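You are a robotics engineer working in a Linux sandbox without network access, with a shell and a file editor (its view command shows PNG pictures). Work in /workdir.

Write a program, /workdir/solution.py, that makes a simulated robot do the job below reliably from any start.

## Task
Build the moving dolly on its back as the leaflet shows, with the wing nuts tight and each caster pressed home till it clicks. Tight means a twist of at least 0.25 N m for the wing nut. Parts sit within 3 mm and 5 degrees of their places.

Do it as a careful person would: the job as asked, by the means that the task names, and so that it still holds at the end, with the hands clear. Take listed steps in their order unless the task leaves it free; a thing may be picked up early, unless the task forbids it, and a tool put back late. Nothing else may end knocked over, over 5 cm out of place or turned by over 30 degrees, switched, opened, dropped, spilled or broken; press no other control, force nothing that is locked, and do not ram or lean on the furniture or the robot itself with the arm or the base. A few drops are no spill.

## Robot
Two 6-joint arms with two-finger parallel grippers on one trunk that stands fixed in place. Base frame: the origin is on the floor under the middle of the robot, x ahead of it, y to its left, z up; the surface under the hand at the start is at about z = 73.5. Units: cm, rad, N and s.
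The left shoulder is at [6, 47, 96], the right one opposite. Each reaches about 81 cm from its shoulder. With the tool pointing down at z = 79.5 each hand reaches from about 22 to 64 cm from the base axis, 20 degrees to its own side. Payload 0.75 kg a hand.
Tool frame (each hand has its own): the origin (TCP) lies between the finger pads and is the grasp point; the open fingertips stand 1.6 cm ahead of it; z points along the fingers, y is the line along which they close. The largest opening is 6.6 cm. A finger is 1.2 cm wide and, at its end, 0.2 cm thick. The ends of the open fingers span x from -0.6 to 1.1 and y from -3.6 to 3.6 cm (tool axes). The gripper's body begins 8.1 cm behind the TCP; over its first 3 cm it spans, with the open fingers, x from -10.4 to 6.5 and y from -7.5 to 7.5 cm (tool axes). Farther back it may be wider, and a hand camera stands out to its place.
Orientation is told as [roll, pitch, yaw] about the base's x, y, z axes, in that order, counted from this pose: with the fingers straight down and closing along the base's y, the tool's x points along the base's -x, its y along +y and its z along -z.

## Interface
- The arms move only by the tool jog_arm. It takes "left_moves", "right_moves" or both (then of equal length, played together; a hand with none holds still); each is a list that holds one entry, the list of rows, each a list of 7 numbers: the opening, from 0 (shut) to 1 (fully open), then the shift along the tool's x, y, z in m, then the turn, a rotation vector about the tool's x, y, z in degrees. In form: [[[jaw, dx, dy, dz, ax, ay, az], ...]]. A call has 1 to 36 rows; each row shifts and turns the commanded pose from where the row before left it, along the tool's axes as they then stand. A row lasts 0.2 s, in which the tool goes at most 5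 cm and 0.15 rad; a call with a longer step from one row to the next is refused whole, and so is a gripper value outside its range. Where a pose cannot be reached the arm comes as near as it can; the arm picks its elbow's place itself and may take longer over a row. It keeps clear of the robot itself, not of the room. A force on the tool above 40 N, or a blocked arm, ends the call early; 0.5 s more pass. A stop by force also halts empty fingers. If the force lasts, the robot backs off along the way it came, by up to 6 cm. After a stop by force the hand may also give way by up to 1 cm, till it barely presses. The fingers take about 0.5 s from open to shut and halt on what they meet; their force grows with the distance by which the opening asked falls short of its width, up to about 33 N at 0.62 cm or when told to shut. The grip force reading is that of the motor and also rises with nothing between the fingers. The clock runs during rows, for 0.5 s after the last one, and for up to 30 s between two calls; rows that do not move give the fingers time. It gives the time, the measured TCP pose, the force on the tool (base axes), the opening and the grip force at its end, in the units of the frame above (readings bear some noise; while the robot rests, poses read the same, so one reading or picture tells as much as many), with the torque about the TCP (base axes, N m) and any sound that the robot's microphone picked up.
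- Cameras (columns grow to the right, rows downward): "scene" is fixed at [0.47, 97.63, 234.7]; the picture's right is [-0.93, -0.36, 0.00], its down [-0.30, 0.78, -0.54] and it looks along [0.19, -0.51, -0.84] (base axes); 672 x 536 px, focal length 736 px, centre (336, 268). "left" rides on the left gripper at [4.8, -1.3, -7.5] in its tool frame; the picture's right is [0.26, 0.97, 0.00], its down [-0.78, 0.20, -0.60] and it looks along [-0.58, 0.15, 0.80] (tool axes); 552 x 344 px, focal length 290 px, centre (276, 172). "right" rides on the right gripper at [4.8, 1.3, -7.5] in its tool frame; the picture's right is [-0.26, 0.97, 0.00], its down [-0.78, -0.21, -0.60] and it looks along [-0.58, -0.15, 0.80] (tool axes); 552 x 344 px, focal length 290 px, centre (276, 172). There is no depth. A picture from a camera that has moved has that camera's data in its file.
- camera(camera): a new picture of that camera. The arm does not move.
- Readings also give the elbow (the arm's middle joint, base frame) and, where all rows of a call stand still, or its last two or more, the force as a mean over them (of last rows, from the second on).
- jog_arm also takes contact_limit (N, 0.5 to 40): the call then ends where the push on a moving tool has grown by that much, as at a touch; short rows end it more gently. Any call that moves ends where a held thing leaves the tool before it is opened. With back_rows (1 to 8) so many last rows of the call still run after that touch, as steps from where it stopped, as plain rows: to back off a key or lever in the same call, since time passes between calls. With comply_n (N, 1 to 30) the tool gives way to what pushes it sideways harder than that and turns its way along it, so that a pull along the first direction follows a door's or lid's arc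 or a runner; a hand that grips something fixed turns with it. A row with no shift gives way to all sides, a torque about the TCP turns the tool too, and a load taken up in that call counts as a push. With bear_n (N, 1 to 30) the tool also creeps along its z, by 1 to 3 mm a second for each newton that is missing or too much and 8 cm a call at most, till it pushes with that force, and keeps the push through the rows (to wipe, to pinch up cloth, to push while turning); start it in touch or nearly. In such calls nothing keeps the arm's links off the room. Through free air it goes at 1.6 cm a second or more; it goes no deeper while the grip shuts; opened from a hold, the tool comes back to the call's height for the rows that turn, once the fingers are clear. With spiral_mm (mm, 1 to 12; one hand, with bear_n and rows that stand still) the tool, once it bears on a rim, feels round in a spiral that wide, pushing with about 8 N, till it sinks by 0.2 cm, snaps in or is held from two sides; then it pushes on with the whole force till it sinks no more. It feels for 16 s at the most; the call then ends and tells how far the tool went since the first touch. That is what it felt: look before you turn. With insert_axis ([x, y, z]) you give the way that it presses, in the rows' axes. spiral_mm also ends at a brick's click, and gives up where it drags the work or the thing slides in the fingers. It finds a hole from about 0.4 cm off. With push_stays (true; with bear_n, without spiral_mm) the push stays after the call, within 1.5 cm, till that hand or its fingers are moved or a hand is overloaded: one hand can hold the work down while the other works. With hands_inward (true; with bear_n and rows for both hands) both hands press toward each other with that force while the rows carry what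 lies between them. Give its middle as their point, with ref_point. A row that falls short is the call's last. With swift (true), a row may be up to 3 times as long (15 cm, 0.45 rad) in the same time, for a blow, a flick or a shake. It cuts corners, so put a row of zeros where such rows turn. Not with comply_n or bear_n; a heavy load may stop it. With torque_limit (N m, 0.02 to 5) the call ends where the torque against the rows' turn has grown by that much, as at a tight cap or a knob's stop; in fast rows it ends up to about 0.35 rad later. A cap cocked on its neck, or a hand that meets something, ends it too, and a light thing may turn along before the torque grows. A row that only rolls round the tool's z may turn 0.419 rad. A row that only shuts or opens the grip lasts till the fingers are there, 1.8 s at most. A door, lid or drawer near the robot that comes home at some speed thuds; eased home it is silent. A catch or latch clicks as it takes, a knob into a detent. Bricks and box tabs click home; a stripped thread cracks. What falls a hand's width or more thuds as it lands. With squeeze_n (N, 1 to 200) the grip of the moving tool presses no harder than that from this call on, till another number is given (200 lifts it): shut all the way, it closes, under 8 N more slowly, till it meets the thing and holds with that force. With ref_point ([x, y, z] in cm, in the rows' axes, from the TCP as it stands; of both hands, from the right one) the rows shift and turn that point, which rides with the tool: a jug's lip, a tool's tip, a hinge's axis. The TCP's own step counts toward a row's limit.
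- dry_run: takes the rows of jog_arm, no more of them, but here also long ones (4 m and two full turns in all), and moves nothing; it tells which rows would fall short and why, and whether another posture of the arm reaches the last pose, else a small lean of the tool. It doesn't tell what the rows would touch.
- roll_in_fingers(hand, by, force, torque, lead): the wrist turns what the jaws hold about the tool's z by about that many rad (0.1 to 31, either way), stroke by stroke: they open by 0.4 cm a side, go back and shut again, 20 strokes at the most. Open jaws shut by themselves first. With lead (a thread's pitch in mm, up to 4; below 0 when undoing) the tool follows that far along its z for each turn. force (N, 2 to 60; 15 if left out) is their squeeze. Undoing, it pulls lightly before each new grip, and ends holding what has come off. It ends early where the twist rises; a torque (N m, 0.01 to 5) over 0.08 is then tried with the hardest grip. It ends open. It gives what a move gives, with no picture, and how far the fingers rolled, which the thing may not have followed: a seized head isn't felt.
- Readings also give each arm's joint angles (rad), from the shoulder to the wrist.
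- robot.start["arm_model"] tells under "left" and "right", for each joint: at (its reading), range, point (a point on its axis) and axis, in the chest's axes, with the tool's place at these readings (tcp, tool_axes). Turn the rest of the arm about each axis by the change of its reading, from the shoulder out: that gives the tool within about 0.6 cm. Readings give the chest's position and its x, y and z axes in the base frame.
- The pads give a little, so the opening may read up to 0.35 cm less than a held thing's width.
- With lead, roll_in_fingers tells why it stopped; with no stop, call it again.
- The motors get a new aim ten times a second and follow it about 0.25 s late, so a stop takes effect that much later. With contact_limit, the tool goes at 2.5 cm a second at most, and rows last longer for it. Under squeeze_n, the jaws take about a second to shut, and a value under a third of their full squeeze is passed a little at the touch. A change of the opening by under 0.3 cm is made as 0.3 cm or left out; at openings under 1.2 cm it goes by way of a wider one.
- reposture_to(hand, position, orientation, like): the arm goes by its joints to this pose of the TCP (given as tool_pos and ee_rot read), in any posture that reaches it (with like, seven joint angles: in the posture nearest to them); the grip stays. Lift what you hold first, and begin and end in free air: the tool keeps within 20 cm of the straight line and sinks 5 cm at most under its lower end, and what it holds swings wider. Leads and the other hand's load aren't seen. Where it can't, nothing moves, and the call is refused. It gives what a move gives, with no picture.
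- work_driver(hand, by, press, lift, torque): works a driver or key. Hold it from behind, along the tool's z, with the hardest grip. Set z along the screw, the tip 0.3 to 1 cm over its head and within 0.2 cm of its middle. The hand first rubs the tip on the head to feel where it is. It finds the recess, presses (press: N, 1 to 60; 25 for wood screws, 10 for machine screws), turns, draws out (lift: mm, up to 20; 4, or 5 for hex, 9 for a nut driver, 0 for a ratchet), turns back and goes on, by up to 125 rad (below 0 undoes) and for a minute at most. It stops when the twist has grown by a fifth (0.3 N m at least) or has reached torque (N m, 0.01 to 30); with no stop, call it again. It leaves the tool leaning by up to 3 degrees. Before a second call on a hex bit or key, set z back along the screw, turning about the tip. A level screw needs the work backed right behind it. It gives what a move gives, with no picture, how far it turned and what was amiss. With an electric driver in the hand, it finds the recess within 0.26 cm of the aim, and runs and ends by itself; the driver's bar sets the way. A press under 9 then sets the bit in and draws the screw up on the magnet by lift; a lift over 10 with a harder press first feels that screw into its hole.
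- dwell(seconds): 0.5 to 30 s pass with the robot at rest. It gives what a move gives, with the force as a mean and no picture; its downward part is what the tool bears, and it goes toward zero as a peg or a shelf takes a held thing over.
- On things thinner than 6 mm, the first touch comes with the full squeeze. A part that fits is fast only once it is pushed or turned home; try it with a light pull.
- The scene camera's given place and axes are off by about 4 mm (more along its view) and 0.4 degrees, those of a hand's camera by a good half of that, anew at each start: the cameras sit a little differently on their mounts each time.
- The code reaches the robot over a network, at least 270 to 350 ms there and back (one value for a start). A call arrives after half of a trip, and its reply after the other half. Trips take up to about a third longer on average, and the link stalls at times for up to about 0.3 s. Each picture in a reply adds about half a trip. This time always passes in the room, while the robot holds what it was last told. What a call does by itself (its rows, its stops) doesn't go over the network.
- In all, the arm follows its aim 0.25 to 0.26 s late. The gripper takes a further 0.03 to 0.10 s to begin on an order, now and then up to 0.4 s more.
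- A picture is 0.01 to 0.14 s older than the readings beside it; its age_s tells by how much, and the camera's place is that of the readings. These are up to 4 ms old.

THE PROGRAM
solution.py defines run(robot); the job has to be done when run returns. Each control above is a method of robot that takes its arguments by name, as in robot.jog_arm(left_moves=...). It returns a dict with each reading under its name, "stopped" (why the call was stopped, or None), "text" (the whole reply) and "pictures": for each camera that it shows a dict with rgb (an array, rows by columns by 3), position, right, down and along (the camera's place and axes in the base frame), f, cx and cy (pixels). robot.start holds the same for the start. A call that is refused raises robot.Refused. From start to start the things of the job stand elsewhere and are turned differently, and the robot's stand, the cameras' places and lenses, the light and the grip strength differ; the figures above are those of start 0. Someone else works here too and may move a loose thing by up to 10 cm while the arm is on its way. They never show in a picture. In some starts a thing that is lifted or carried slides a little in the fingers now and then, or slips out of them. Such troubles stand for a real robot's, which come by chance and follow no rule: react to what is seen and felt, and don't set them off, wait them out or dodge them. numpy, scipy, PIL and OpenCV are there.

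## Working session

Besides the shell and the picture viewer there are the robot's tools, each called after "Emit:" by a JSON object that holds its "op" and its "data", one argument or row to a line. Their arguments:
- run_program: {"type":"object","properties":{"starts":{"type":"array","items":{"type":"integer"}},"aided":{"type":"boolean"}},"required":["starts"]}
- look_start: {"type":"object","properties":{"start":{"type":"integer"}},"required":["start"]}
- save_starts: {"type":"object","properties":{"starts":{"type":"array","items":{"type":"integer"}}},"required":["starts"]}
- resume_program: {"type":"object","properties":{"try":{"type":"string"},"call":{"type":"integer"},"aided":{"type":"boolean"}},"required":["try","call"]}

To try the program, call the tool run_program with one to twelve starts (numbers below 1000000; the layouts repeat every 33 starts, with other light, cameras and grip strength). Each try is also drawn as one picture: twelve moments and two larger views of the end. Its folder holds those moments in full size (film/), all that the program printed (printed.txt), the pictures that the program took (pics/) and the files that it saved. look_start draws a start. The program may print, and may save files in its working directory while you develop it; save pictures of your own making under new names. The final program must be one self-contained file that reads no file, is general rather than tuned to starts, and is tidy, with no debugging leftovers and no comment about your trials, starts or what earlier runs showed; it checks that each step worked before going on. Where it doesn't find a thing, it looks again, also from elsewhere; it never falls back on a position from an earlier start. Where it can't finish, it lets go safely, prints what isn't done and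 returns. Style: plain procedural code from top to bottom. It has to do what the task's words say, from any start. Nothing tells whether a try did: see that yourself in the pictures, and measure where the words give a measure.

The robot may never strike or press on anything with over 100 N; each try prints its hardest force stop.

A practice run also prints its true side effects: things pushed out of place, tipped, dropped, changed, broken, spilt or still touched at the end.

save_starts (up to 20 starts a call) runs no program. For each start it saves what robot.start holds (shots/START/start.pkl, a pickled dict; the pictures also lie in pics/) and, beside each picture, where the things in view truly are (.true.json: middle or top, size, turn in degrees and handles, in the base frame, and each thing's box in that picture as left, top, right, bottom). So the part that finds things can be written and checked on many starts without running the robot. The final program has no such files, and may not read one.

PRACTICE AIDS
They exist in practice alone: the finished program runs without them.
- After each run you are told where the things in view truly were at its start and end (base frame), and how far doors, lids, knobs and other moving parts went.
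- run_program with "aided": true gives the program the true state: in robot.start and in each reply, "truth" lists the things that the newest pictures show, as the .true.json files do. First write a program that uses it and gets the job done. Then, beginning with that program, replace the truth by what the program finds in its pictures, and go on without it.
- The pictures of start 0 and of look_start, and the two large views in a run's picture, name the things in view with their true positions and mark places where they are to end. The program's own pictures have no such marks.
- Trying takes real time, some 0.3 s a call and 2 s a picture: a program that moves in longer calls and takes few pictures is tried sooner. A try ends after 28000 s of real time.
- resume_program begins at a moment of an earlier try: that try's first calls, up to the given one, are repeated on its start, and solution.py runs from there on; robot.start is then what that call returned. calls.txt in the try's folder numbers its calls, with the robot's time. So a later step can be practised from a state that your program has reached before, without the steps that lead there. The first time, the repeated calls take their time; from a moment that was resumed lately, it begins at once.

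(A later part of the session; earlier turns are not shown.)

```bash
cd /workdir && wc -l src/*.py && cat src/p1*.py src/p2*.py
```

```text
    90 src/dev.py
   150 src/p1_geometry.py
   165 src/p2_shapes.py
   171 src/p3_vision.py
    87 src/p4_room.py
   238 src/p5_moves.py
   134 src/p6a_looks.py
   303 src/p6b_finding.py
   159 src/p7_plans.py
   470 src/p8_skills.py
   142 src/p9_job.py
    55 src/x1.py
    96 src/x2.py
    54 src/x3.py
    48 src/x4.py
    22 src/x5.py
    38 src/x6.py
    46 src/x7.py
     7 src/x8.py
    21 src/x9.py
    27 src/xlib.py
  2523 total
"""Builds the moving dolly: spine, two rails, four wing nuts, four bumper rings, four casters.

Lengths are in cm and angles in rad; a pose is a 4 x 4 matrix in the base frame.
"""
from itertools import accumulate

import cv2
import numpy as np
from numpy.linalg import inv
from scipy.optimize import least_squares
from scipy.spatial import ConvexHull, cKDTree
from scipy.spatial.transform import Rotation

PI = np.pi
TABLE_Z = 73.5
SIDE = {'left': 1, 'right': -1}
RANDOM = np.random.default_rng(0)
STATE = {}


# ---------------------------------------------------------------- poses

def unit(v):
    return v / np.maximum(np.linalg.norm(v, axis=-1, keepdims=True), 1e-9)


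def shift(x=0.0, y=0.0, z=0.0):
    x, y, z = np.broadcast_arrays(x, y, z)
    T = np.tile(np.eye(4), x.shape + (1, 1))
    T[..., 0, 3], T[..., 1, 3], T[..., 2, 3] = x, y, z
    return T


def spin(i, j, angle):
    T = np.tile(np.eye(4), np.shape(angle) + (1, 1))
    T[..., i, i] = T[..., j, j] = np.cos(angle)
    T[..., j, i], T[..., i, j] = np.sin(angle), -np.sin(angle)
    return T


def rx(angle):
    return spin(1, 2, angle)


def ry(angle):
    return spin(2, 0, angle)


def rz(angle):
    return spin(0, 1, angle)


HALF_TURNS, ALL_ROUND = rz(np.array([0, PI])), rz(np.arange(24) * PI / 12)


def frame(R, place):
    T = np.eye(4)
    T[:3, :3], T[:3, 3] = R, place
    return T


def apply(T, points):
    points = np.asarray(points, float)
    moved = points @ np.swapaxes(T[..., :3, :3], -1, -2)
    return moved + (T[..., :3, 3] if points.ndim == 1 else T[..., None, :3, 3])


def motion(six):
    """The pose for a shift and a rotation vector."""
    return frame(Rotation.from_rotvec(six[3:]).as_matrix(), six[:3])


def six_of(T):
    return np.concatenate([T[..., :3, 3], Rotation.from_matrix(T[..., :3, :3]).as_rotvec()], axis=-1)


def level_at(T):
    """The base's axes at the place of T."""
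    return shift(*T[:3, 3])


def yaw_of(T):
    return np.arctan2(T[1, 0], T[0, 0])


def lean_of(T):
    return np.arccos(np.clip(T[..., 2, 2], -1, 1))


def apart(A, B):
    return np.linalg.norm(A[..., :3, 3] - B[..., :3, 3], axis=-1)


def line(A, B, step):
    """Poses from A (left out) to B, at most step apart."""
    six = six_of(inv(A) @ B)
    n = int(max(np.linalg.norm(six[:3]) / step, np.linalg.norm(six[3:]) / 0.08)) + 1
    return np.array([A @ motion(six * k / n) for k in range(1, n + 1)])


# ---------------------------------------------------------------- the arms' kinematics

DOWN = ry(PI)
UPPER_ARM, FOREARM, HAND = (5.95, 0, 30), 30, 19.98
JOINT_LOW = np.array([-2.0, -1.5, 0.44, -1.9, 0.25, -2.98])
JOINT_HIGH = np.array([2.0, 1.19, 2.85, 1.9, 2.12, 2.98])


def chain(hand, q):
    """The frames of the six links: two at the shoulder, one at the elbow, two at the wrist, and the tool's."""
    s, q = -SIDE[hand], np.moveaxis(np.asarray(q), -1, 0)
    return list(accumulate([shift(6, 47 * SIDE[hand], 96) @ rz(s * q[0]), ry(q[1]), shift(*UPPER_ARM) @ ry(q[2]),
                            shift(z=FOREARM) @ rz(s * q[3]), ry(q[4]), rz(s * q[5]) @ shift(z=HAND)], np.matmul))


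def forward(hand, q):
    """The tool's pose as the motors tell it."""
    return chain(hand, q)[-1]


def inverse(hand, T):
    """Joint angles with the elbow up and the wrist bent down; out of reach, the elbow comes out straight."""
    s = -SIDE[hand]
    wrist = T[..., :3, 3] - HAND * T[..., :3, 2] - [6, 47 * SIDE[hand], 96]
    waist, out, up = np.arctan2(wrist[..., 1], wrist[..., 0]), np.hypot(wrist[..., 0], wrist[..., 1]), wrist[..., 2]
    upper, crook = np.linalg.norm(UPPER_ARM), np.arctan2(UPPER_ARM[0], UPPER_ARM[2])
    bend = np.arccos(np.clip((out ** 2 + up ** 2 - upper ** 2 - FOREARM ** 2) / (2 * upper * FOREARM), -1, 1))
    shoulder = np.arctan2(out, up) - np.arctan2(FOREARM * np.sin(bend), upper + FOREARM * np.cos(bend)) - crook
    M = ry(-shoulder - bend - crook) @ rz(-waist) @ T
    return np.stack([s * waist, shoulder, bend + crook, s * np.arctan2(M[..., 1, 2], M[..., 0, 2]), lean_of(M),
                     s * np.arctan2(M[..., 2, 1], -M[..., 2, 0])], axis=-1)


def tool_at(hand, q, errors=None):
    """The tool's true pose. The errors are: joint zeros (6), the arm's foot (3), the tool on its flange (6)."""
    errors = STATE[hand]['errors'] if errors is None else errors
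    return shift(*errors[6:9]) @ forward(hand, q + errors[:6]) @ motion(errors[9:])


def joints_for(hand, T):
    errors = STATE[hand]['errors']
    return inverse(hand, shift(*-errors[6:9]) @ T @ inv(motion(errors[9:]))) - errors[:6]


def in_range(q):
    return ((q > JOINT_LOW) & (q < JOINT_HIGH)).all(axis=-1)


def tool_of(hand):
    return tool_at(hand, STATE[hand]['q'])


# ---------------------------------------------------------------- the shapes of things, as convex solids

TABLE, PINE, TEAK, BLUE, RED, STEEL, TYRE, HUB, HOLE, ROBOT, PEG, PAPER = range(12)
# Each material against the table: log brightness, red over green, green over blue.
TINT = np.array([[0, 0, 0], [-.15, .17, .38], [-.75, .38, .42], [-.5, -.5, -.5], [-.8, 1.0, -.05], [-.25, -.03, -.05],
                 [-1.1, -.05, -.08], [-.1, 0, 0], [-1.7, .3, .1], [-1.6, 0, 0], [-.5, .15, .25], [0, 0.02, 0.08]])
NO_POINTS = np.zeros((0, 3))
ON_EDGE = rx(PI / 2)

DECK_TOP, STUD_X, STUD_Y, STUD_TOP, PEG_X, PEG_TOP = 1.8, 16.63, 4.2, 5.25, 8.52, 3.06
RAIL_TOP, BOSS_Y, BOSS_TOP = 2.8, 10.36, 4.2
WHEEL, STEM, COLLAR = (1.43, 0, 3.6), 2.87, 0.25
STAND_TOP, STAND_HOLES = 3.4, (-11.15, -3.7, 3.7, 11.15)
LEAFLET_HALF, LEAFLET_HEIGHT, LEAFLET_SLOPE = 21.0, 26.6, 0.545
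PLATFORM_X, PLATFORM_Z = 17.5, 83.7


def solid(corners, stuff, points=NO_POINTS, ways=NO_POINTS, cone=None):
    """A convex body, with points on its edges and the ways these edges run."""
    planes = ConvexHull(corners).equations
    planes = planes[np.unique(planes.round(4), axis=0, return_index=True)[1]]
    mid = (corners.min(0) + corners.max(0)) / 2
    return dict(corners=corners, planes=planes, stuff=stuff, mid=mid, size=np.linalg.norm(corners - mid, axis=1).max(),
                points=points, ways=ways, cone=cone)


def loft(lower, upper, stuff, T=np.eye(4), gap=0.4):
    lower, upper = apply(T, lower), apply(T, upper)
    points, ways = [], []
    for a, b in [*zip(lower, np.roll(lower, 1, 0)), *zip(upper, np.roll(upper, 1, 0)), *zip(lower, upper)]:
        n = max(1, round(np.linalg.norm(b - a) / gap))
        points += [a + (b - a) * (k + 0.5) / n for k in range(n)]
        ways += [unit(b - a)] * n
    return [solid(np.vstack([lower, upper]), stuff, np.array(points), np.array(ways))]


def prism(corners, z0, z1, stuff, T=np.eye(4), gap=0.4):
    return loft([(*p, z0) for p in corners], [(*p, z1) for p in corners], stuff, T, gap)


def block(x0, x1, y0, y1, z0, z1, stuff, gap=0.5):
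    return prism([(x0, y0), (x1, y0), (x1, y1), (x0, y1)], z0, z1, stuff, gap=gap)


def turned(profile, stuff, T=np.eye(4), n=24):
    """A body of revolution from its (radius, height) profile."""
    around = T @ rz(np.arange(n) * 2 * PI / n)
    solids = []
    for k, ((r0, z0), (r1, z1)) in enumerate(zip(profile, profile[1:])):
        rims = np.vstack([apply(around, [r0, 0, z0]), apply(around, [r1, 0, z1])])
        first = n if k or z1 - z0 < 0.03 else 0
        solids.append(solid(rims, stuff, rims[first:], np.tile(around[:, :3, 1], (2, 1))[first:],
                            (T, r0, z0, r1, z1) if z1 - z0 > 0.1 else None))
    return solids


def spot(x, y, z, radius, stuff=HOLE, n=16):
    return turned([(radius, z - 0.01), (radius, z + 0.01)], stuff, shift(x, y), n)


def deck_shape():
    shape = block(-19, 19, -12.5, 12.5, 0, DECK_TOP, PINE, 0.8)
    clear = shape[0]['points'][:, 2] > 0
    shape[0].update(points=shape[0]['points'][clear], ways=shape[0]['ways'][clear])
    for x in (-1, 1):
        shape += turned([(0.365, DECK_TOP), (0.365, PEG_TOP - 0.3), (0.28, PEG_TOP)], PEG, shift(x * PEG_X), 12)
        for y in (-1, 1):
            shape += turned([(0.33, DECK_TOP), (0.33, STUD_TOP)], STEEL, shift(x * STUD_X, y * STUD_Y), 12)
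    return shape


def spine_shape():
    shape = block(-18.8, 18.8, -1.5, 1.5, -0.8, 0.8, BLUE)
    return shape + [s for x in (-PEG_X, PEG_X) for z in (-0.8, 0.8) for s in spot(x, 0, z, 0.43)]


def rail_shape():
    shape = (block(-2.29, 2.29, -1.6, 1.6, 1.66, RAIL_TOP, TEAK) + block(-2.29, 2.29, 1.6, 12.52, 0, RAIL_TOP, TEAK)
             + block(-2.29, 2.29, -12.52, -1.6, 0, RAIL_TOP, TEAK))
    for y in (-1, 1):
        shape += spot(0, y * STUD_Y, RAIL_TOP, 0.46)
        shape += turned([(1.11, RAIL_TOP), (1.11, BOSS_TOP - 0.02)], TEAK, shift(0, y * BOSS_Y))
        shape += spot(0, y * BOSS_Y, BOSS_TOP - 0.01, 1.12, STEEL, 24) + spot(0, y * BOSS_Y, BOSS_TOP, 0.53)
    return shape


def nut_shape():
    shape = turned([(1.22, 0), (1.22, 0.19)], STEEL) + turned([(0.86, 0.19), (0.77, 1.2)], STEEL, n=20)
    wing = np.array([(0.75, 0.1), (2.09, 1.19), (2.12, 2.17), (1.72, 2.52), (1.21, 2.31), (0.69, 1.2)])
    for side in (-1, 1):
        shape += prism(wing * [side, 1], -0.17, 0.17, STEEL, ON_EDGE, 0.25)
    return shape + spot(0, 0, 1.2, 0.43) + spot(0, 0, 0, 0.43)


def ring_shape(n=24):
    wall = [(1.26, 0, -0.7), (2.55, 0, -0.7), (2.8, 0, -0.37), (2.8, 0, 0.37), (2.55, 0, 0.7), (1.26, 0, 0.7)]
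    shape = []
    for k in range(n):
        here, there = rz(k * 2 * PI / n), rz((k + 1) * 2 * PI / n)
        shape.append(solid(np.vstack([apply(here, wall), apply(there, wall)]), RED, apply(here, wall),
                           np.tile(here[:3, 1], (len(wall), 1))))
    return shape


def caster_shape():
    axle = shift(*WHEEL) @ ON_EDGE
    shape = turned([(2.1, -0.95), (2.49, -0.58), (2.49, 0.58), (2.1, 0.95)], TYRE, axle, 40)
    shape += turned([(1.62, -0.97), (1.62, 0.97)], HUB, axle, 32)
    shape += turned([(0.3, -STEM), (0.47, 0.3 - STEM), (0.47, 0)], STEEL, n=12)
    shape += turned([(1.68, 0), (1.8, 0.12), (1.8, 0.67), (1.68, 0.79)], STEEL)
    fork = [(-1.22, 0.79), (1.38, 0.79), (2.21, 3.51), (1.9, 4.31), (0.92, 4.28)]
    for side in (-1, 1):
        shape += prism(fork, side * 1.11, side * 1.29, STEEL, ON_EDGE, 0.3)
    return shape


def stand_shape():
    return block(-3, 3, -14, 14, 0, STAND_TOP, PINE, 0.7) + [s for y in STAND_HOLES for s in spot(0, y, STAND_TOP, 0.55)]


def finger_shape(side):
    mirror = np.array([1, side, 1])
    tip = np.array([(-0.19, 0, 1.59), (0.78, 0, 1.59), (0.78, 0.2, 1.59), (-0.19, 0.2, 1.59)])
    root = np.array([(-2.31, 0.58, -4.3), (1.98, 0.58, -4.3), (1.98, 2.78, -4.3), (-2.31, 2.78, -4.3)])
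    shape = loft(root * mirror, tip * mirror, ROBOT, gap=0.15)
    for profile in (((-2.31, -4.3), (2.3, -4.3), (-1.5, -8), (1, -8)),
                    ((2.3, -4.2), (3.1, -4.8), (3.35, -5.3), (3.25, -5.9), (2.7, -6.4), (1, -8), (0, -5))):
        shape.append(solid(np.array([(x, y, z) for x, z in profile for y in (0.7, 2.5)]) * mirror, ROBOT))
    return shape


def leaflet_shape():
    top = LEAFLET_SLOPE * LEAFLET_HEIGHT
    return prism([(0, 0), (0.1, 0), (top + 0.1, LEAFLET_HEIGHT), (top, LEAFLET_HEIGHT)], -LEAFLET_HALF, LEAFLET_HALF, PAPER, ON_EDGE, 1.0)


SHAPES = dict(deck=deck_shape(), spine=spine_shape(), rail=rail_shape(), nut=nut_shape(), ring=ring_shape(),
              caster=caster_shape(), stand=stand_shape(), leaflet=leaflet_shape(), finger=finger_shape(1), thumb=finger_shape(-1),
              link=block(-4.5, 6.5, -5.5, 5.5, -4, 33, ROBOT, 50), palm=block(-10.5, 7, -7.5, 7.5, -22, -4, ROBOT, 50),
              foot=block(-9, 9, -9, 9, -13, 3, ROBOT, 50), platform=block(-20, PLATFORM_X, -60, 60, 76.4, PLATFORM_Z, ROBOT, 200))
CORNERS = {kind: np.vstack([s['corners'] for s in shape]) for kind, shape in SHAPES.items()}
RADIUS = {kind: np.linalg.norm(corners, axis=1).max() for kind, corners in CORNERS.items()}


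def new_thing(kind, T):
    return dict(kind=kind, T=T, seat=None, held=None, name=object())


def fingers_at(tool, width):
    return [new_thing('finger', tool @ shift(0, width / 2)), new_thing('thumb', tool @ shift(0, -width / 2))]


def all_of(kind):
    return [thing for thing in STATE['things'] if thing['kind'] == kind]


def without(things, *gone):
    """The things but for the given ones; a trial copy of a thing stands for the thing itself."""
    return [t for t in things if not any(t['name'] is g['name'] for g in gone)]


def others_than(*gone):
    return without(STATE['things'], *gone)
```

```bash
cd /workdir && cat src/p3*.py
```

```text
# ---------------------------------------------------------------- fitting shapes to the edges in pictures

OPPONENT = np.array([[.33, .34, .33], [2, -2, 0], [0, 2, -2.]])


def square(R):
    u, _, v = np.linalg.svd(R)
    return u @ v


def view_of(picture):
    axes = np.array([picture['right'], picture['down'], picture['along']]).T
    return dict(T=frame(square(axes), picture['position']), f=picture['f'], robot=[],
                centre=np.array([picture['cx'], picture['cy']]) - 0.5, rgb=picture['rgb'],
                image=cv2.GaussianBlur(picture['rgb'].astype(np.float32), (0, 0), 0.6))


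def project(view, points):
    p = apply(inv(view['T']), points)
    return p[..., :2] / np.maximum(p[..., 2:], 1e-3) * view['f'] + view['centre']


def rays_of(view, pixels):
    flat = (np.asarray(pixels, float) - view['centre']) / view['f']
    return unit(np.concatenate([flat, np.ones(flat.shape[:-1] + (1,))], axis=-1)) @ view['T'][:3, :3].T


def aimed_at(rays, mid, size):
    return np.flatnonzero(rays @ mid > np.sqrt(mid @ mid - size ** 2)) if mid @ mid > size ** 2 else np.arange(len(rays))


def cast(eye, rays, things):
    """For each ray the depth, material, face normal and number of the thing that it meets first."""
    depth, stuff = np.full(len(rays), 1e4), np.full(len(rays), TABLE)
    face, owner = np.zeros((len(rays), 3)), np.full(len(rays), -1)
    for k, thing in enumerate(things):
        near = aimed_at(rays, thing['T'][:3, 3] - eye, RADIUS[thing['kind']])
        origin, ways = apply(inv(thing['T']), eye), rays[near] @ thing['T'][:3, :3]
        for s in SHAPES[thing['kind']] if len(near) else []:
            some = aimed_at(ways, s['mid'] - origin, s['size'])
            if not len(some):
                continue
            slope = ways[some] @ s['planes'][:, :3].T + 1e-12
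            at = -(s['planes'][:, :3] @ origin + s['planes'][:, 3]) / slope
            entries = np.where(slope < 0, at, -1e9)
            first, entry, some = entries.argmax(1), entries.max(1), near[some]
            hit = (entry < np.where(slope > 0, at, 1e9).min(1)) & (entry > 0) & (entry < depth[some])
            some = some[hit]
            depth[some], stuff[some], owner[some] = entry[hit], s['stuff'], k
            face[some] = s['planes'][first[hit], :3] @ thing['T'][:3, :3].T
    return depth, stuff, face, owner


def outline(thing, eye):
    """Points on a thing's edges and on the limbs of its round bodies, with the ways these run."""
    points, ways = [], []
    for s in SHAPES[thing['kind']]:
        points.append(s['points'])
        ways.append(s['ways'])
        if s['cone']:
            T, r0, z0, r1, z1 = s['cone']
            x, y, z = apply(inv(thing['T'] @ T), eye)
            half = np.arccos(np.clip((r0 + (r1 - r0) * (z - z0) / (z1 - z0)) / np.hypot(x, y), -1, 1))
            n = max(1, round((z1 - z0) / 0.25))
            for a in np.arctan2(y, x) + np.array([half, -half]) if 0 < half < PI else []:
                low, high = apply(T, [[r0 * np.cos(a), r0 * np.sin(a), z0], [r1 * np.cos(a), r1 * np.sin(a), z1]])
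                points.append(low + (high - low) * (np.arange(n)[:, None] + 0.5) / n)
                ways.append(np.tile(unit(high - low), (n, 1)))
    return apply(thing['T'], np.vstack(points)), np.vstack(ways) @ thing['T'][:3, :3].T


def edges(view, used, others, reach):
    """The visible edge points of the used things, and how well the picture shows such an edge across each."""
    eye, (height, width) = view['T'][:3, 3], view['image'].shape[:2]
    things = used + without(others + view['robot'], *used)
    lines = [outline(thing, eye) for thing in used]
    who = np.concatenate([np.full(len(points), k) for k, (points, _) in enumerate(lines)])
    points, ways = np.vstack([p for p, _ in lines]), np.vstack([w for _, w in lines])
    pixels, depth = project(view, points), (points - eye) @ view['T'][:3, 2]
    along = project(view, points + 0.01 * ways) - pixels
    ok = (depth > 1) & (pixels > 3).all(1) & (pixels < [width - 4, height - 4]).all(1) & (abs(along).sum(1) > 1e-4)
    points, who, pixels, along, depth = points[ok], who[ok], pixels[ok], unit(along[ok]), depth[ok]
    across = along @ [[0, 1], [-1, 0]]
    probes = np.vstack([pixels + k * across for k in (0, -1.1, 1.1, -4, 4)])
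    far, stuff, face, owner = (a.reshape(5, len(points), *a.shape[1:]) for a in cast(eye, rays_of(view, probes), things))
    fingers = used[0]['kind'] == 'finger'
    crease = ((face[1] * face[2]).sum(1) < 0.75) | (abs(far[1] - far[2]) > 0.6 + 0.02 * depth)
    ok = (far[0] > np.linalg.norm(points - eye, axis=1) - 0.12) & ((owner[1] == who) | (owner[2] == who))
    ok &= (stuff[1] != stuff[2]) if fingers else ((stuff[1] != stuff[2]) | crease) & (stuff != ROBOT).all(0)
    if not ok.any():
        return None
    points, who, pixels, along, depth, across = (a[ok] for a in (points, who, pixels, along, depth, across))
    before, after = stuff[1, ok], stuff[2, ok]
    track = pixels[:, None] + np.arange(-reach - 1, reach + 1.01, 0.5)[:, None] * across[:, None]
    profile = sum(cv2.remap(view['image'], (track + k * along[:, None]).astype(np.float32), None, cv2.INTER_LINEAR,
                            borderMode=cv2.BORDER_REPLICATE) for k in (-1, 0, 1)) / 3
    slope = (profile[:, 2:] - profile[:, :-2]) / (cv2.blur(profile, (13, 1))[:, 1:-1] + 25) @ OPPONENT.T
    step = (TINT[after] - TINT[before]) * [1, 2, 2]
    step[((before == STEEL) | (after == STEEL)) & (abs(step[:, 0]) < 0.7) | (before + after == TABLE + PINE), 0] = 0
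    sure = np.linalg.norm(step, axis=1) > 0.35
    score = np.where(sure[:, None], np.einsum('psc,pc->ps', slope, unit(step)), abs(slope[..., 0])).clip(0)
    pull = np.c_[across, -(across * (pixels - view['centre'])).sum(1) / view['f']] * (view['f'] / depth)[:, None]
    return dict(points=points, who=who, pixels=pixels, score=score, weight=np.where(sure, 1.0, 0.35),
                pull=pull @ view['T'][:3, :3].T)


def ridges(score, offsets, near, width):
    """For each edge point the best ridge of its score near a given offset: where it lies and how clear it is."""
    mid = score[:, 1:-1]
    strength = mid / (mid + 0.06) * (mid >= score[:, :-2]) * (mid > score[:, 2:])
    j = (np.sqrt(mid) * strength * np.exp(-0.5 * ((offsets[1:-1] - near[:, None]) / width) ** 2)).argmax(1)
    i = np.arange(len(j))
    a, b, c = score[i, j], score[i, j + 1], score[i, j + 2]
    return offsets[j + 1] + 0.25 * (a - c) / np.minimum(a - 2 * b + c, -1e-9) * (strength[i, j] > 0), strength[i, j]


def rough_step(found, A, moved, reach):
    """A random search for the motion that lays the most edge points on edges of the picture."""
    soft = found['score'] / (found['score'] + 0.12) * found['weight'][:, None]
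    pool, spread = np.zeros((1, A.shape[1])), 1.0
    for blur in (reach / 5, reach / 8, reach / 12, reach / 20):
        field = cv2.GaussianBlur(cv2.dilate(soft, np.ones((1, 2 * int(blur) + 1))), (0, 1), max(blur, 1.5))
        field[:, [0, -1]] = 0
        tries = np.vstack([pool, pool[RANDOM.integers(len(pool), size=1000)] + spread * RANDOM.normal(size=(1000, A.shape[1]))])
        at = np.clip(((tries @ A.T + reach + 0.5) * 2 + 0.5).astype(int), 0, field.shape[1] - 1)
        value = field[np.arange(len(A)), at].mean(1) - 0.002 * ((tries + moved) ** 2).sum(1)
        pool, spread = tries[np.argsort(-value)[:20]], spread * 0.4
    return pool[0]


def fit(views, used, others, freedoms, reaches=(8, 4, 2.5)):
    """Moves the used things till their edges lie on those in the views.

    A freedom is (things that move together, frame of that motion, spread of its six parts). Each used thing gets
    its 'match' (the share of its visible edge that is found) and 'seen' (how much edge is visible).
    Returns the covariance of the motions, or None where too little is in view."""
    spread = np.concatenate([f[2] for f in freedoms])
    moved = np.zeros(len(spread))
    for thing in used:
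        thing.update(match=0.0, seen=0.0)
    for reach in reaches:
        found = [e for e in (edges(view, used, others, reach) for view in views) if e]
        if sum(len(e['who']) for e in found) < 8:
            return None
        found = {key: np.concatenate([e[key] for e in found]) for key in found[0]}
        columns = []
        for members, P, _ in freedoms:
            moves = np.array([any(thing is m for m in members) for thing in used])[found['who'], None]
            columns += [moves * found['pull'] @ P[:3, :3],
                        moves * np.cross(found['points'] - P[:3, 3], found['pull']) @ P[:3, :3]]
        A, offsets = np.hstack(columns) * spread, np.arange(-reach - 0.5, reach + 0.51, 0.5)
        x, width = np.zeros(len(spread)), reach / 2
        if reach > 12:
            x, width = rough_step(found, A, moved, reach), max(reach / 8, 1.5)
        for _ in range(6):
            at, strength = ridges(found['score'], offsets, A @ x, width)
            trust = found['weight'] * strength / (1 + ((at - A @ x) / (0.6 * width)) ** 2) ** 2 / max(width, 1) ** 2
            stiffness = (A.T * trust) @ A + np.eye(len(x))
            x, width = np.linalg.solve(stiffness, (A.T * trust) @ at - moved), max(width * 0.75, 0.8)
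        moved += x
        for (members, P, _), six in zip(freedoms, (x * spread).reshape(-1, 6)):
            for thing in members:
                thing['T'] = P @ motion(six) @ inv(P) @ thing['T']
    good = (abs(at - A @ x) < 1.2) & (strength > 0.35)
    for k, thing in enumerate(used):
        weight = found['weight'] * (found['who'] == k)
        thing.update(seen=weight.sum(), match=(weight * good).sum() / max(weight.sum(), 1e-6))
    STATE['drawn'] = dict(pixels=found['pixels'], good=good)  # DEV
    return inv(stiffness) * np.outer(spread, spread)
```

```bash
cd /workdir && cat src/p4*.py src/p5*.py
```

```text
# ---------------------------------------------------------------- free room round the hand

CELL, MAP_ORIGIN, MAP_SIZE, MAP_LEVELS, FAR_ENOUGH = 0.25, np.array([8.0, -72.0]), np.array([320, 576]), 72, 8.0


def hand_cloud():
    """Points on the hand as (x, y, z, the way they move on opening, padding)."""
    points = []
    for z in (1.59, 1.2, 0.7, 0.1, -0.6, -1.5, -2.8, -4.3):
        k = (1.59 - z) / 5.89
        x0, x1, inner, outer = -0.19 - 2.12 * k, 0.78 + 1.2 * k, 0.58 * k, 0.2 + 2.58 * k
        for side in (-1, 1):
            points += [(x, side * y, z, side, 0.4 * k) for x, y in
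                       ((x0, inner), (x1, inner), (x0, outer), (x1, outer), ((x0 + x1) / 2, outer))]
    points += [(3.3, side * y, -5.3, side, 0.4) for y in (0.7, 2.5) for side in (-1, 1)]
    points += [(x, y, -8.1, 0, 0.4) for x in (-3, 0, 3) for y in (-7.5, -4, 0, 4, 7.5)]
    points += [(x, y, z, 0, 0.8) for x, z in ((-6, -9), (-10.4, -9), (-10.4, -14)) for y in (-2.4, 2.4)]
    points += [(6.3, y, z, 0, 0.5) for y in (-2.2, 2.2) for z in (-7.2, -9.2)]
    points += [(0, 0, z, 0, 3.8) for z in (-14, -18, -22)]
    return np.array(points)


def body_cloud(kind):
    points = np.vstack([s['points'] for s in SHAPES[kind]])
    return points[np.unique(np.floor(points / 0.9), axis=0, return_index=True)[1]]


HAND_CLOUD = hand_cloud()
CLOUDS = {kind: body_cloud(kind) for kind in ('deck', 'leaflet', 'stand', 'spine', 'rail', 'nut', 'ring', 'caster')}


def cells_of(points):
    cells = ((points[..., :2] - MAP_ORIGIN) / CELL + 0.5).astype(np.int32)
    return cells[..., 0].clip(0, MAP_SIZE[0] - 1), cells[..., 1].clip(0, MAP_SIZE[1] - 1)


def room_of(things, steep):
    """A height map of the things and, level by level, the distance to them; height counts steep times."""
    tops = np.full(MAP_SIZE, TABLE_Z, np.float32)
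    for thing in things:
        i, j = cells_of(apply(thing['T'], CORNERS[thing['kind']]))
        i, j = (a.ravel() for a in np.meshgrid(np.arange(i.min(), i.max() + 1), np.arange(j.min(), j.max() + 1)))
        eye = thing['T'][:3, 3] + [0, 0, 500]
        rays = unit(np.c_[MAP_ORIGIN + CELL * np.c_[i, j], np.full(len(i), TABLE_Z + 2)] - eye)
        tops[i, j] = np.maximum(tops[i, j], eye[2] + cast(eye, rays, [thing])[0] * rays[:, 2])
    gaps, below = [], np.full(MAP_SIZE, FAR_ENOUGH, np.float32)
    for level in TABLE_Z + 0.05 + CELL * np.arange(MAP_LEVELS):
        below = np.minimum(below + steep * CELL, FAR_ENOUGH)
        if level < tops.max():
            below = np.minimum(below, CELL * (cv2.distanceTransform((tops <= level).astype(np.uint8), cv2.DIST_L2, 5) - 0.5))
        gaps.append(below)
    return dict(tops=tops, gaps=np.array(gaps), steep=steep)


def platform_gap(points):
    x, y, z = np.moveaxis(points, -1, 0)
    return np.minimum(np.maximum(x - PLATFORM_X, z - PLATFORM_Z), np.maximum(np.hypot(x - 6, abs(y) - 47) - 7.5, z - 101))


def gap_at(room, points):
    """How far points are from anything."""
    i, j = cells_of(points)
    level = ((points[..., 2] - TABLE_Z) / CELL + 0.5).astype(np.int32).clip(0, MAP_LEVELS - 1)
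    gap = np.minimum(room['gaps'][level, i, j], room['steep'] * (points[..., 2] - room['tops'][i, j]))
    for leaflet in all_of('leaflet'):
        x, y, z = np.moveaxis(apply(inv(leaflet['T']), points), -1, 0)
        gap = np.minimum(gap, np.maximum(np.maximum(0.88 * (LEAFLET_SLOPE * z - x), abs(y) - LEAFLET_HALF), z - LEAFLET_HEIGHT) - 1)
    return np.minimum(gap, platform_gap(points))


def hand_points(tools, opening):
    points = HAND_CLOUD[:, :3] + np.asarray(opening)[..., None, None] / 2 * HAND_CLOUD[:, 3:4] * [0, 1, 0]
    return apply(tools, points)


def hand_gap(room, hand, q, opening):
    """The hand's least gap. The robot also keeps off its platform by the motors' reckoning."""
    gap = np.minimum(gap_at(room, hand_points(tool_at(hand, q), opening) - HAND_CLOUD[:, 4:] * [0, 0, 0.5]),
                     platform_gap(hand_points(forward(hand, q), opening)) + 0.3)
    return (gap - HAND_CLOUD[:, 4]).min(axis=-1)


def room_for(*free, steep=3):
    """The room among all things but the given ones and those in a hand."""
    return room_of([t for t in others_than(*free) if not t['held'] and t['kind'] != 'leaflet'], steep)


# ---------------------------------------------------------------- moving the arms

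FULL_OPEN = 6.6
WEIGHT = dict(spine=1.8, rail=2.3, nut=0.1, ring=0.3, caster=1.2)
PLAY = np.array([2.0, 5.5, 3.4, 2.6, 2.5, 2.6]) / 1000
GIVE = np.array([2.2, 2.2, 2.2, 10, 10, 10]) / 1000
SHOWS_FRICTION = np.array([False, True, True, True, True, False])


def take_reading(reply):
    for hand in SIDE:
        told = frame(Rotation.from_euler('xyz', reply[hand + '_ee_rot']).as_matrix(), reply[hand + '_tool_pos']) @ DOWN
        STATE[hand].update(q=inverse(hand, told), width=reply[hand + '_width'], grasp=reply[hand + '_grasp_force'],
                           force=np.array(reply[hand + '_force']), torque=np.array(reply[hand + '_wrist_torque']))
    for thing in STATE['things']:
        if thing['held']:
            thing['T'] = tool_of(thing['held']) @ thing['grip']


def held_by(hand):
    return next((thing for thing in STATE['things'] if thing['held'] == hand), None)


def load_of(hand):
    return WEIGHT[held_by(hand)['kind']] if held_by(hand) else 0.0


def slack_of(hand, q):
    """How far each joint sags under gravity, and the play that friction leaves it to either side of that."""
    links, load = chain(hand, q), load_of(hand)
    elbow, wrist, tool = (((links[k] - links[0])[..., :3, 3] * links[0][..., :3, 0]).sum(-1) for k in (2, 3, 5))
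    outer, sag = 0.328 * (wrist - elbow) + 0.246 * (tool - wrist), np.zeros(np.shape(q))
    sag[..., 1] = (0.447 * elbow + outer + 0.04 * load * tool) / 1000
    sag[..., 2] = (0.86 * outer + 0.04 * load * (tool - elbow)) / 1000
    return sag, PLAY + sag * [0, 0.43, 0.29, 0, 0, 0]


def felt_way(hand):
    """Where each joint stands in its play, by the motors' torques: from -1 to 1 in free air, beyond that in touch."""
    arm = STATE[hand]
    links, (sag, play) = chain(hand, arm['q']), slack_of(hand, arm['q'])
    wrist, tool, lift = links[3][:3, 3], links[5][:3, 3], [0, 0, load_of(hand)]
    torque = np.array([(T[:3, 2] * SIDE[hand] if k in (0, 3, 5) else -T[:3, 1]) @
                       (arm['torque'] + (np.cross(wrist - T[:3, 3], arm['force']) + np.cross(tool - T[:3, 3], lift)) / 100)
                       for k, T in enumerate(links)]) + sag * [0, 29, 15, 0, 0, 0]
    friction = np.array([0.5, 0.31 + 66 * sag[1], 0.66, 0.07, 0.16, 0.08])
    way = (torque / friction).clip(-1, 1)
    return np.where(SHOWS_FRICTION | (abs(way) == 1), way + (torque - way * friction) * GIVE / play, 0)


def order_for(hand, q, way):
    sag, play = slack_of(hand, q)
    return forward(hand, q - sag + play * way)


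def rest_for(hand, orders):
    """Where the joints come to rest in free air on a straight move to each of these orders."""
    q, asked = STATE[hand]['q'], inverse(hand, orders)
    sag, play = slack_of(hand, asked)
    return q.clip(asked + sag - play, asked + sag + play)


def send(hand, steps, opening=None, touching=False, **options):
    """Plays steps (shift and rotation vector in the tool's axes), then works out what the motors now aim at."""
    arm = STATE[hand]
    if opening is not None:
        arm['opening'] = float(np.clip(opening, 0, FULL_OPEN))
    for first in range(0, len(steps), 36):
        some, before = np.array(steps[first:first + 36], float), arm['q']
        rows = np.c_[np.full(len(some), arm['opening'] / FULL_OPEN), some[:, :3] / 100, np.degrees(some[:, 3:])]
        reply = STATE['robot'].jog_arm(**{hand + '_moves': [rows.tolist()]}, **options)
        take_reading(reply)
        STATE['clicked'] |= any(word in reply['text'].partition('heard:')[2] for word in ('snap', 'click'))
        reply['short'] = 'out of reach' in reply['text']
        for step in some:
            arm['order'] = arm['order'] @ motion(step)
        expected = rest_for(hand, arm['order'])  # DEV
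        if reply['stopped'] or reply['short']:
            break
    (sag, play), felt, moved = slack_of(hand, arm['q']), felt_way(hand), arm['q'] - before
    way = (inverse(hand, arm['order']) + sag - arm['q']) / play
    if reply['stopped'] or reply['short'] or 'bear_n' in options:
        way = felt
    elif not touching:
        trust = SHOWS_FRICTION * (1.0 if abs(moved[:5]).max() > 0.15 else 0.5)
        way = (1 - trust) * way.clip(-1, 1) + trust * felt.clip(-1, 1)
        way = np.where((abs(moved) > 0.003) & (abs(moved) < 0.15) & (way * moved > 0), np.sign(moved), way)
    arm.update(way=way, order=order_for(hand, arm['q'], way))
    trace_reply(hand, reply, expected, felt)  # DEV
    return reply


def went_through(reply):
    return not (reply['stopped'] or reply['short'])


def drive(hand, path, opening=None, **options):
    """Runs the joints along a path, leading each by its sag and play."""
    arm = STATE[hand]
    q, way, order, steps = arm['q'], arm['way'].clip(-1, 1), arm['order'], []
    for target in path:
        way, q = np.clip(way + (target - q) / 0.0015, -1, 1), target
        six = six_of(inv(order) @ order_for(hand, q, way))
        n = int(max(np.linalg.norm(six[:3]) / 4.5, np.linalg.norm(six[3:]) / 0.14)) + 1
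        poses = np.array([order @ motion(six * k / n) for k in range(n + 1)])
        steps, order = steps + list(six_of(inv(poses[:-1]) @ poses[1:])), poses[-1]
    return send(hand, steps, opening, **options)


def glide(hand, T, step=1.5, **options):
    """Takes the tool to T in a straight line; False where that is out of reach or the call was stopped."""
    path = joints_for(hand, line(tool_of(hand), T, step))
    if path[:, 2].min() < 0.3 or path[:, 4].min() < 0.12 or abs(path[:, 5]).max() > 3.04:
        return False
    return went_through(drive(hand, path, **options))


def shove(hand, by, step=0.4, **options):
    """Shifts the order by so much in the base's axes, without turning it."""
    n = int(np.linalg.norm(by) / step) + 1
    return send(hand, [np.r_[by @ STATE[hand]['order'][:3, :3] / n, 0, 0, 0]] * n, **options)


def nudge(hand, T, point=(0, 0, 1), step=0.4, **options):
    """Brings a point of the tool to where T has it by a plain shift, which the arm follows best."""
    goal = apply(T, point)
    best = goal - apply(tool_of(hand), point)
    for spread in (0.6, 0.25, 0.1, 0.04):
        tries = np.vstack([best, best + spread * RANDOM.normal(size=(300, 3))])
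        off = apply(tool_at(hand, rest_for(hand, shift(*tries.T) @ STATE[hand]['order'])), point) - goal
        best = tries[(np.linalg.norm(off * [1, 1, 0.5], axis=1) + 0.03 * np.linalg.norm(tries, axis=1)).argmin()]
    went_through(shove(hand, best, step, **options))
    off = apply(tool_of(hand), point) - goal
    trace('nudged', off)  # DEV
    return off


def settle(hand, T, point=(0, 0, 1), across=0.08, height=0.15, tries=4):
    """Nudges till the point reads close to where T has it."""
    off = apply(tool_of(hand), point) - apply(T, point)
    for _ in range(tries):
        if np.hypot(*off[:2]) < across and abs(off[2]) < height:
            break
        off = nudge(hand, T, point)
    return abs(off).max() < 0.5


def give_under(hand, force):
    """How far the joints give when the fingers press straight down with this force."""
    links = chain(hand, STATE[hand]['q'])
    return GIVE * [(-SIDE[hand] * T[:3, 2] if k in (0, 3, 5) else T[:3, 1]) @ np.cross(links[5][:3, 3] - T[:3, 3], [0, 0, -force / 100])
                   for k, T in enumerate(links)]


def stroke(hand, by, force=0):
    """Moves the tool slowly by so much while it presses down."""
    path = joints_for(hand, line(tool_of(hand), shift(*by) @ tool_of(hand), 0.3))
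    return went_through(drive(hand, path + give_under(hand, force), touching=True))


def ease(hand):
    """Takes the strain out of the joints, so that the arm has no reason to creep."""
    arm = STATE[hand]
    shove(hand, order_for(hand, arm['q'], 0)[:3, 3] - arm['order'][:3, 3], 1.0)


def work_jaws(hand, opening, **options):
    return send(hand, np.zeros((2, 6)), opening, **options)


def roll(hand, angle, pace=0.4, **options):
    """Turns the wrist's last joint alone; a positive angle is clockwise, seen from the arm."""
    n = int(abs(angle) / pace) + 1
    return send(hand, [np.zeros(6)] * ('opening' in options) + [[0, 0, 0, 0, 0, angle / n]] * n, **options)


def joint_line(hand, qa, qb):
    tools = forward(hand, np.linspace(qa, qb, 9))
    steps = six_of(inv(tools[:-1]) @ tools[1:])
    n = int(8 * max(np.linalg.norm(steps[:, :3], axis=1).max() / 3.2, np.linalg.norm(steps[:, 3:], axis=1).max() / 0.12)) + 1
    return np.linspace(qa, qb, n + 1)[1:]


def raised(hand, q, z):
    """The arm's joints with the tool at least at height z, drawn in as far as the reach needs."""
    T = tool_at(hand, q)
    inward = unit(np.array([6, 47 * SIDE[hand]]) - T[:2, 3])
    for draw in (0, 1, 2, 4, 6):
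        up = joints_for(hand, shift(*(inward * draw), max(z - T[2, 3], 0)) @ T)
        if up[2] > 0.4:
            break
    return up.clip(np.minimum(JOINT_LOW, q), np.maximum(JOINT_HIGH, q))


def path_gaps(room, hand, path, opening):
    gaps, load = hand_gap(room, hand, path, opening), held_by(hand)
    if load:
        gaps = np.minimum(gaps, gap_at(room, apply(tool_at(hand, path) @ load['grip'], CLOUDS[load['kind']])).min(axis=-1))
    return gaps


def travel(hand, T, opening=None):
    """Takes the tool to T over the things on the table, by the lowest way that leaves room."""
    arm, room = STATE[hand], room_for(steep=1)
    qa, qb = arm['q'], joints_for(hand, T)
    width = max(arm['width'], opening or 0)
    best = (-np.inf, None)
    for z in (0, 82, 84, 86, 89, 92, 96, 101):
        for draw in (0, 0.25, -0.25):
            ua, ub = raised(hand, qa, z), raised(hand, qb, z)
            middle = (ua + ub) / 2 + draw * np.array([0, -1, 1, 0, 0, 0])
            stops = [qa, ua, middle.clip(JOINT_LOW, JOINT_HIGH), ub, qb]
            path = np.vstack([joint_line(hand, a, b) for a, b in zip(stops, stops[1:]) if abs(a - b).max() > 1e-4] + [[qb]])
            fine = np.vstack([[qa], np.linspace(np.vstack([[qa], path[:-1]]), path, 4, axis=1)[:, 1:].reshape(-1, 6)])
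            gaps, tools = path_gaps(room, hand, fine, width), tool_at(hand, fine)
            needed = np.minimum(gaps[0] + 0.5 * apart(tools, tools[0]), gaps[-1] + 0.5 * apart(tools, tools[-1])) - 0.4
            spare = (gaps - np.minimum(needed, 2.2)).min()
            if spare > best[0]:
                best = (spare, path)
            if spare >= 0:
                break
        if spare >= 0:
            break
    trace('travel', hand, z, draw, round(best[0], 2), len(best[1]))  # DEV
    return went_through(drive(hand, best[1], opening))


def park(hand):
    if not STATE[hand]['parked']:
        STATE[hand]['parked'] = travel(hand, shift(27, 52 * SIDE[hand], 100) @ DOWN, FULL_OPEN)


def take_turn(hand):
    """One arm works at a time; the other waits at its own side."""
    park('left' if hand == 'right' else 'right')
    STATE[hand]['parked'] = False
```

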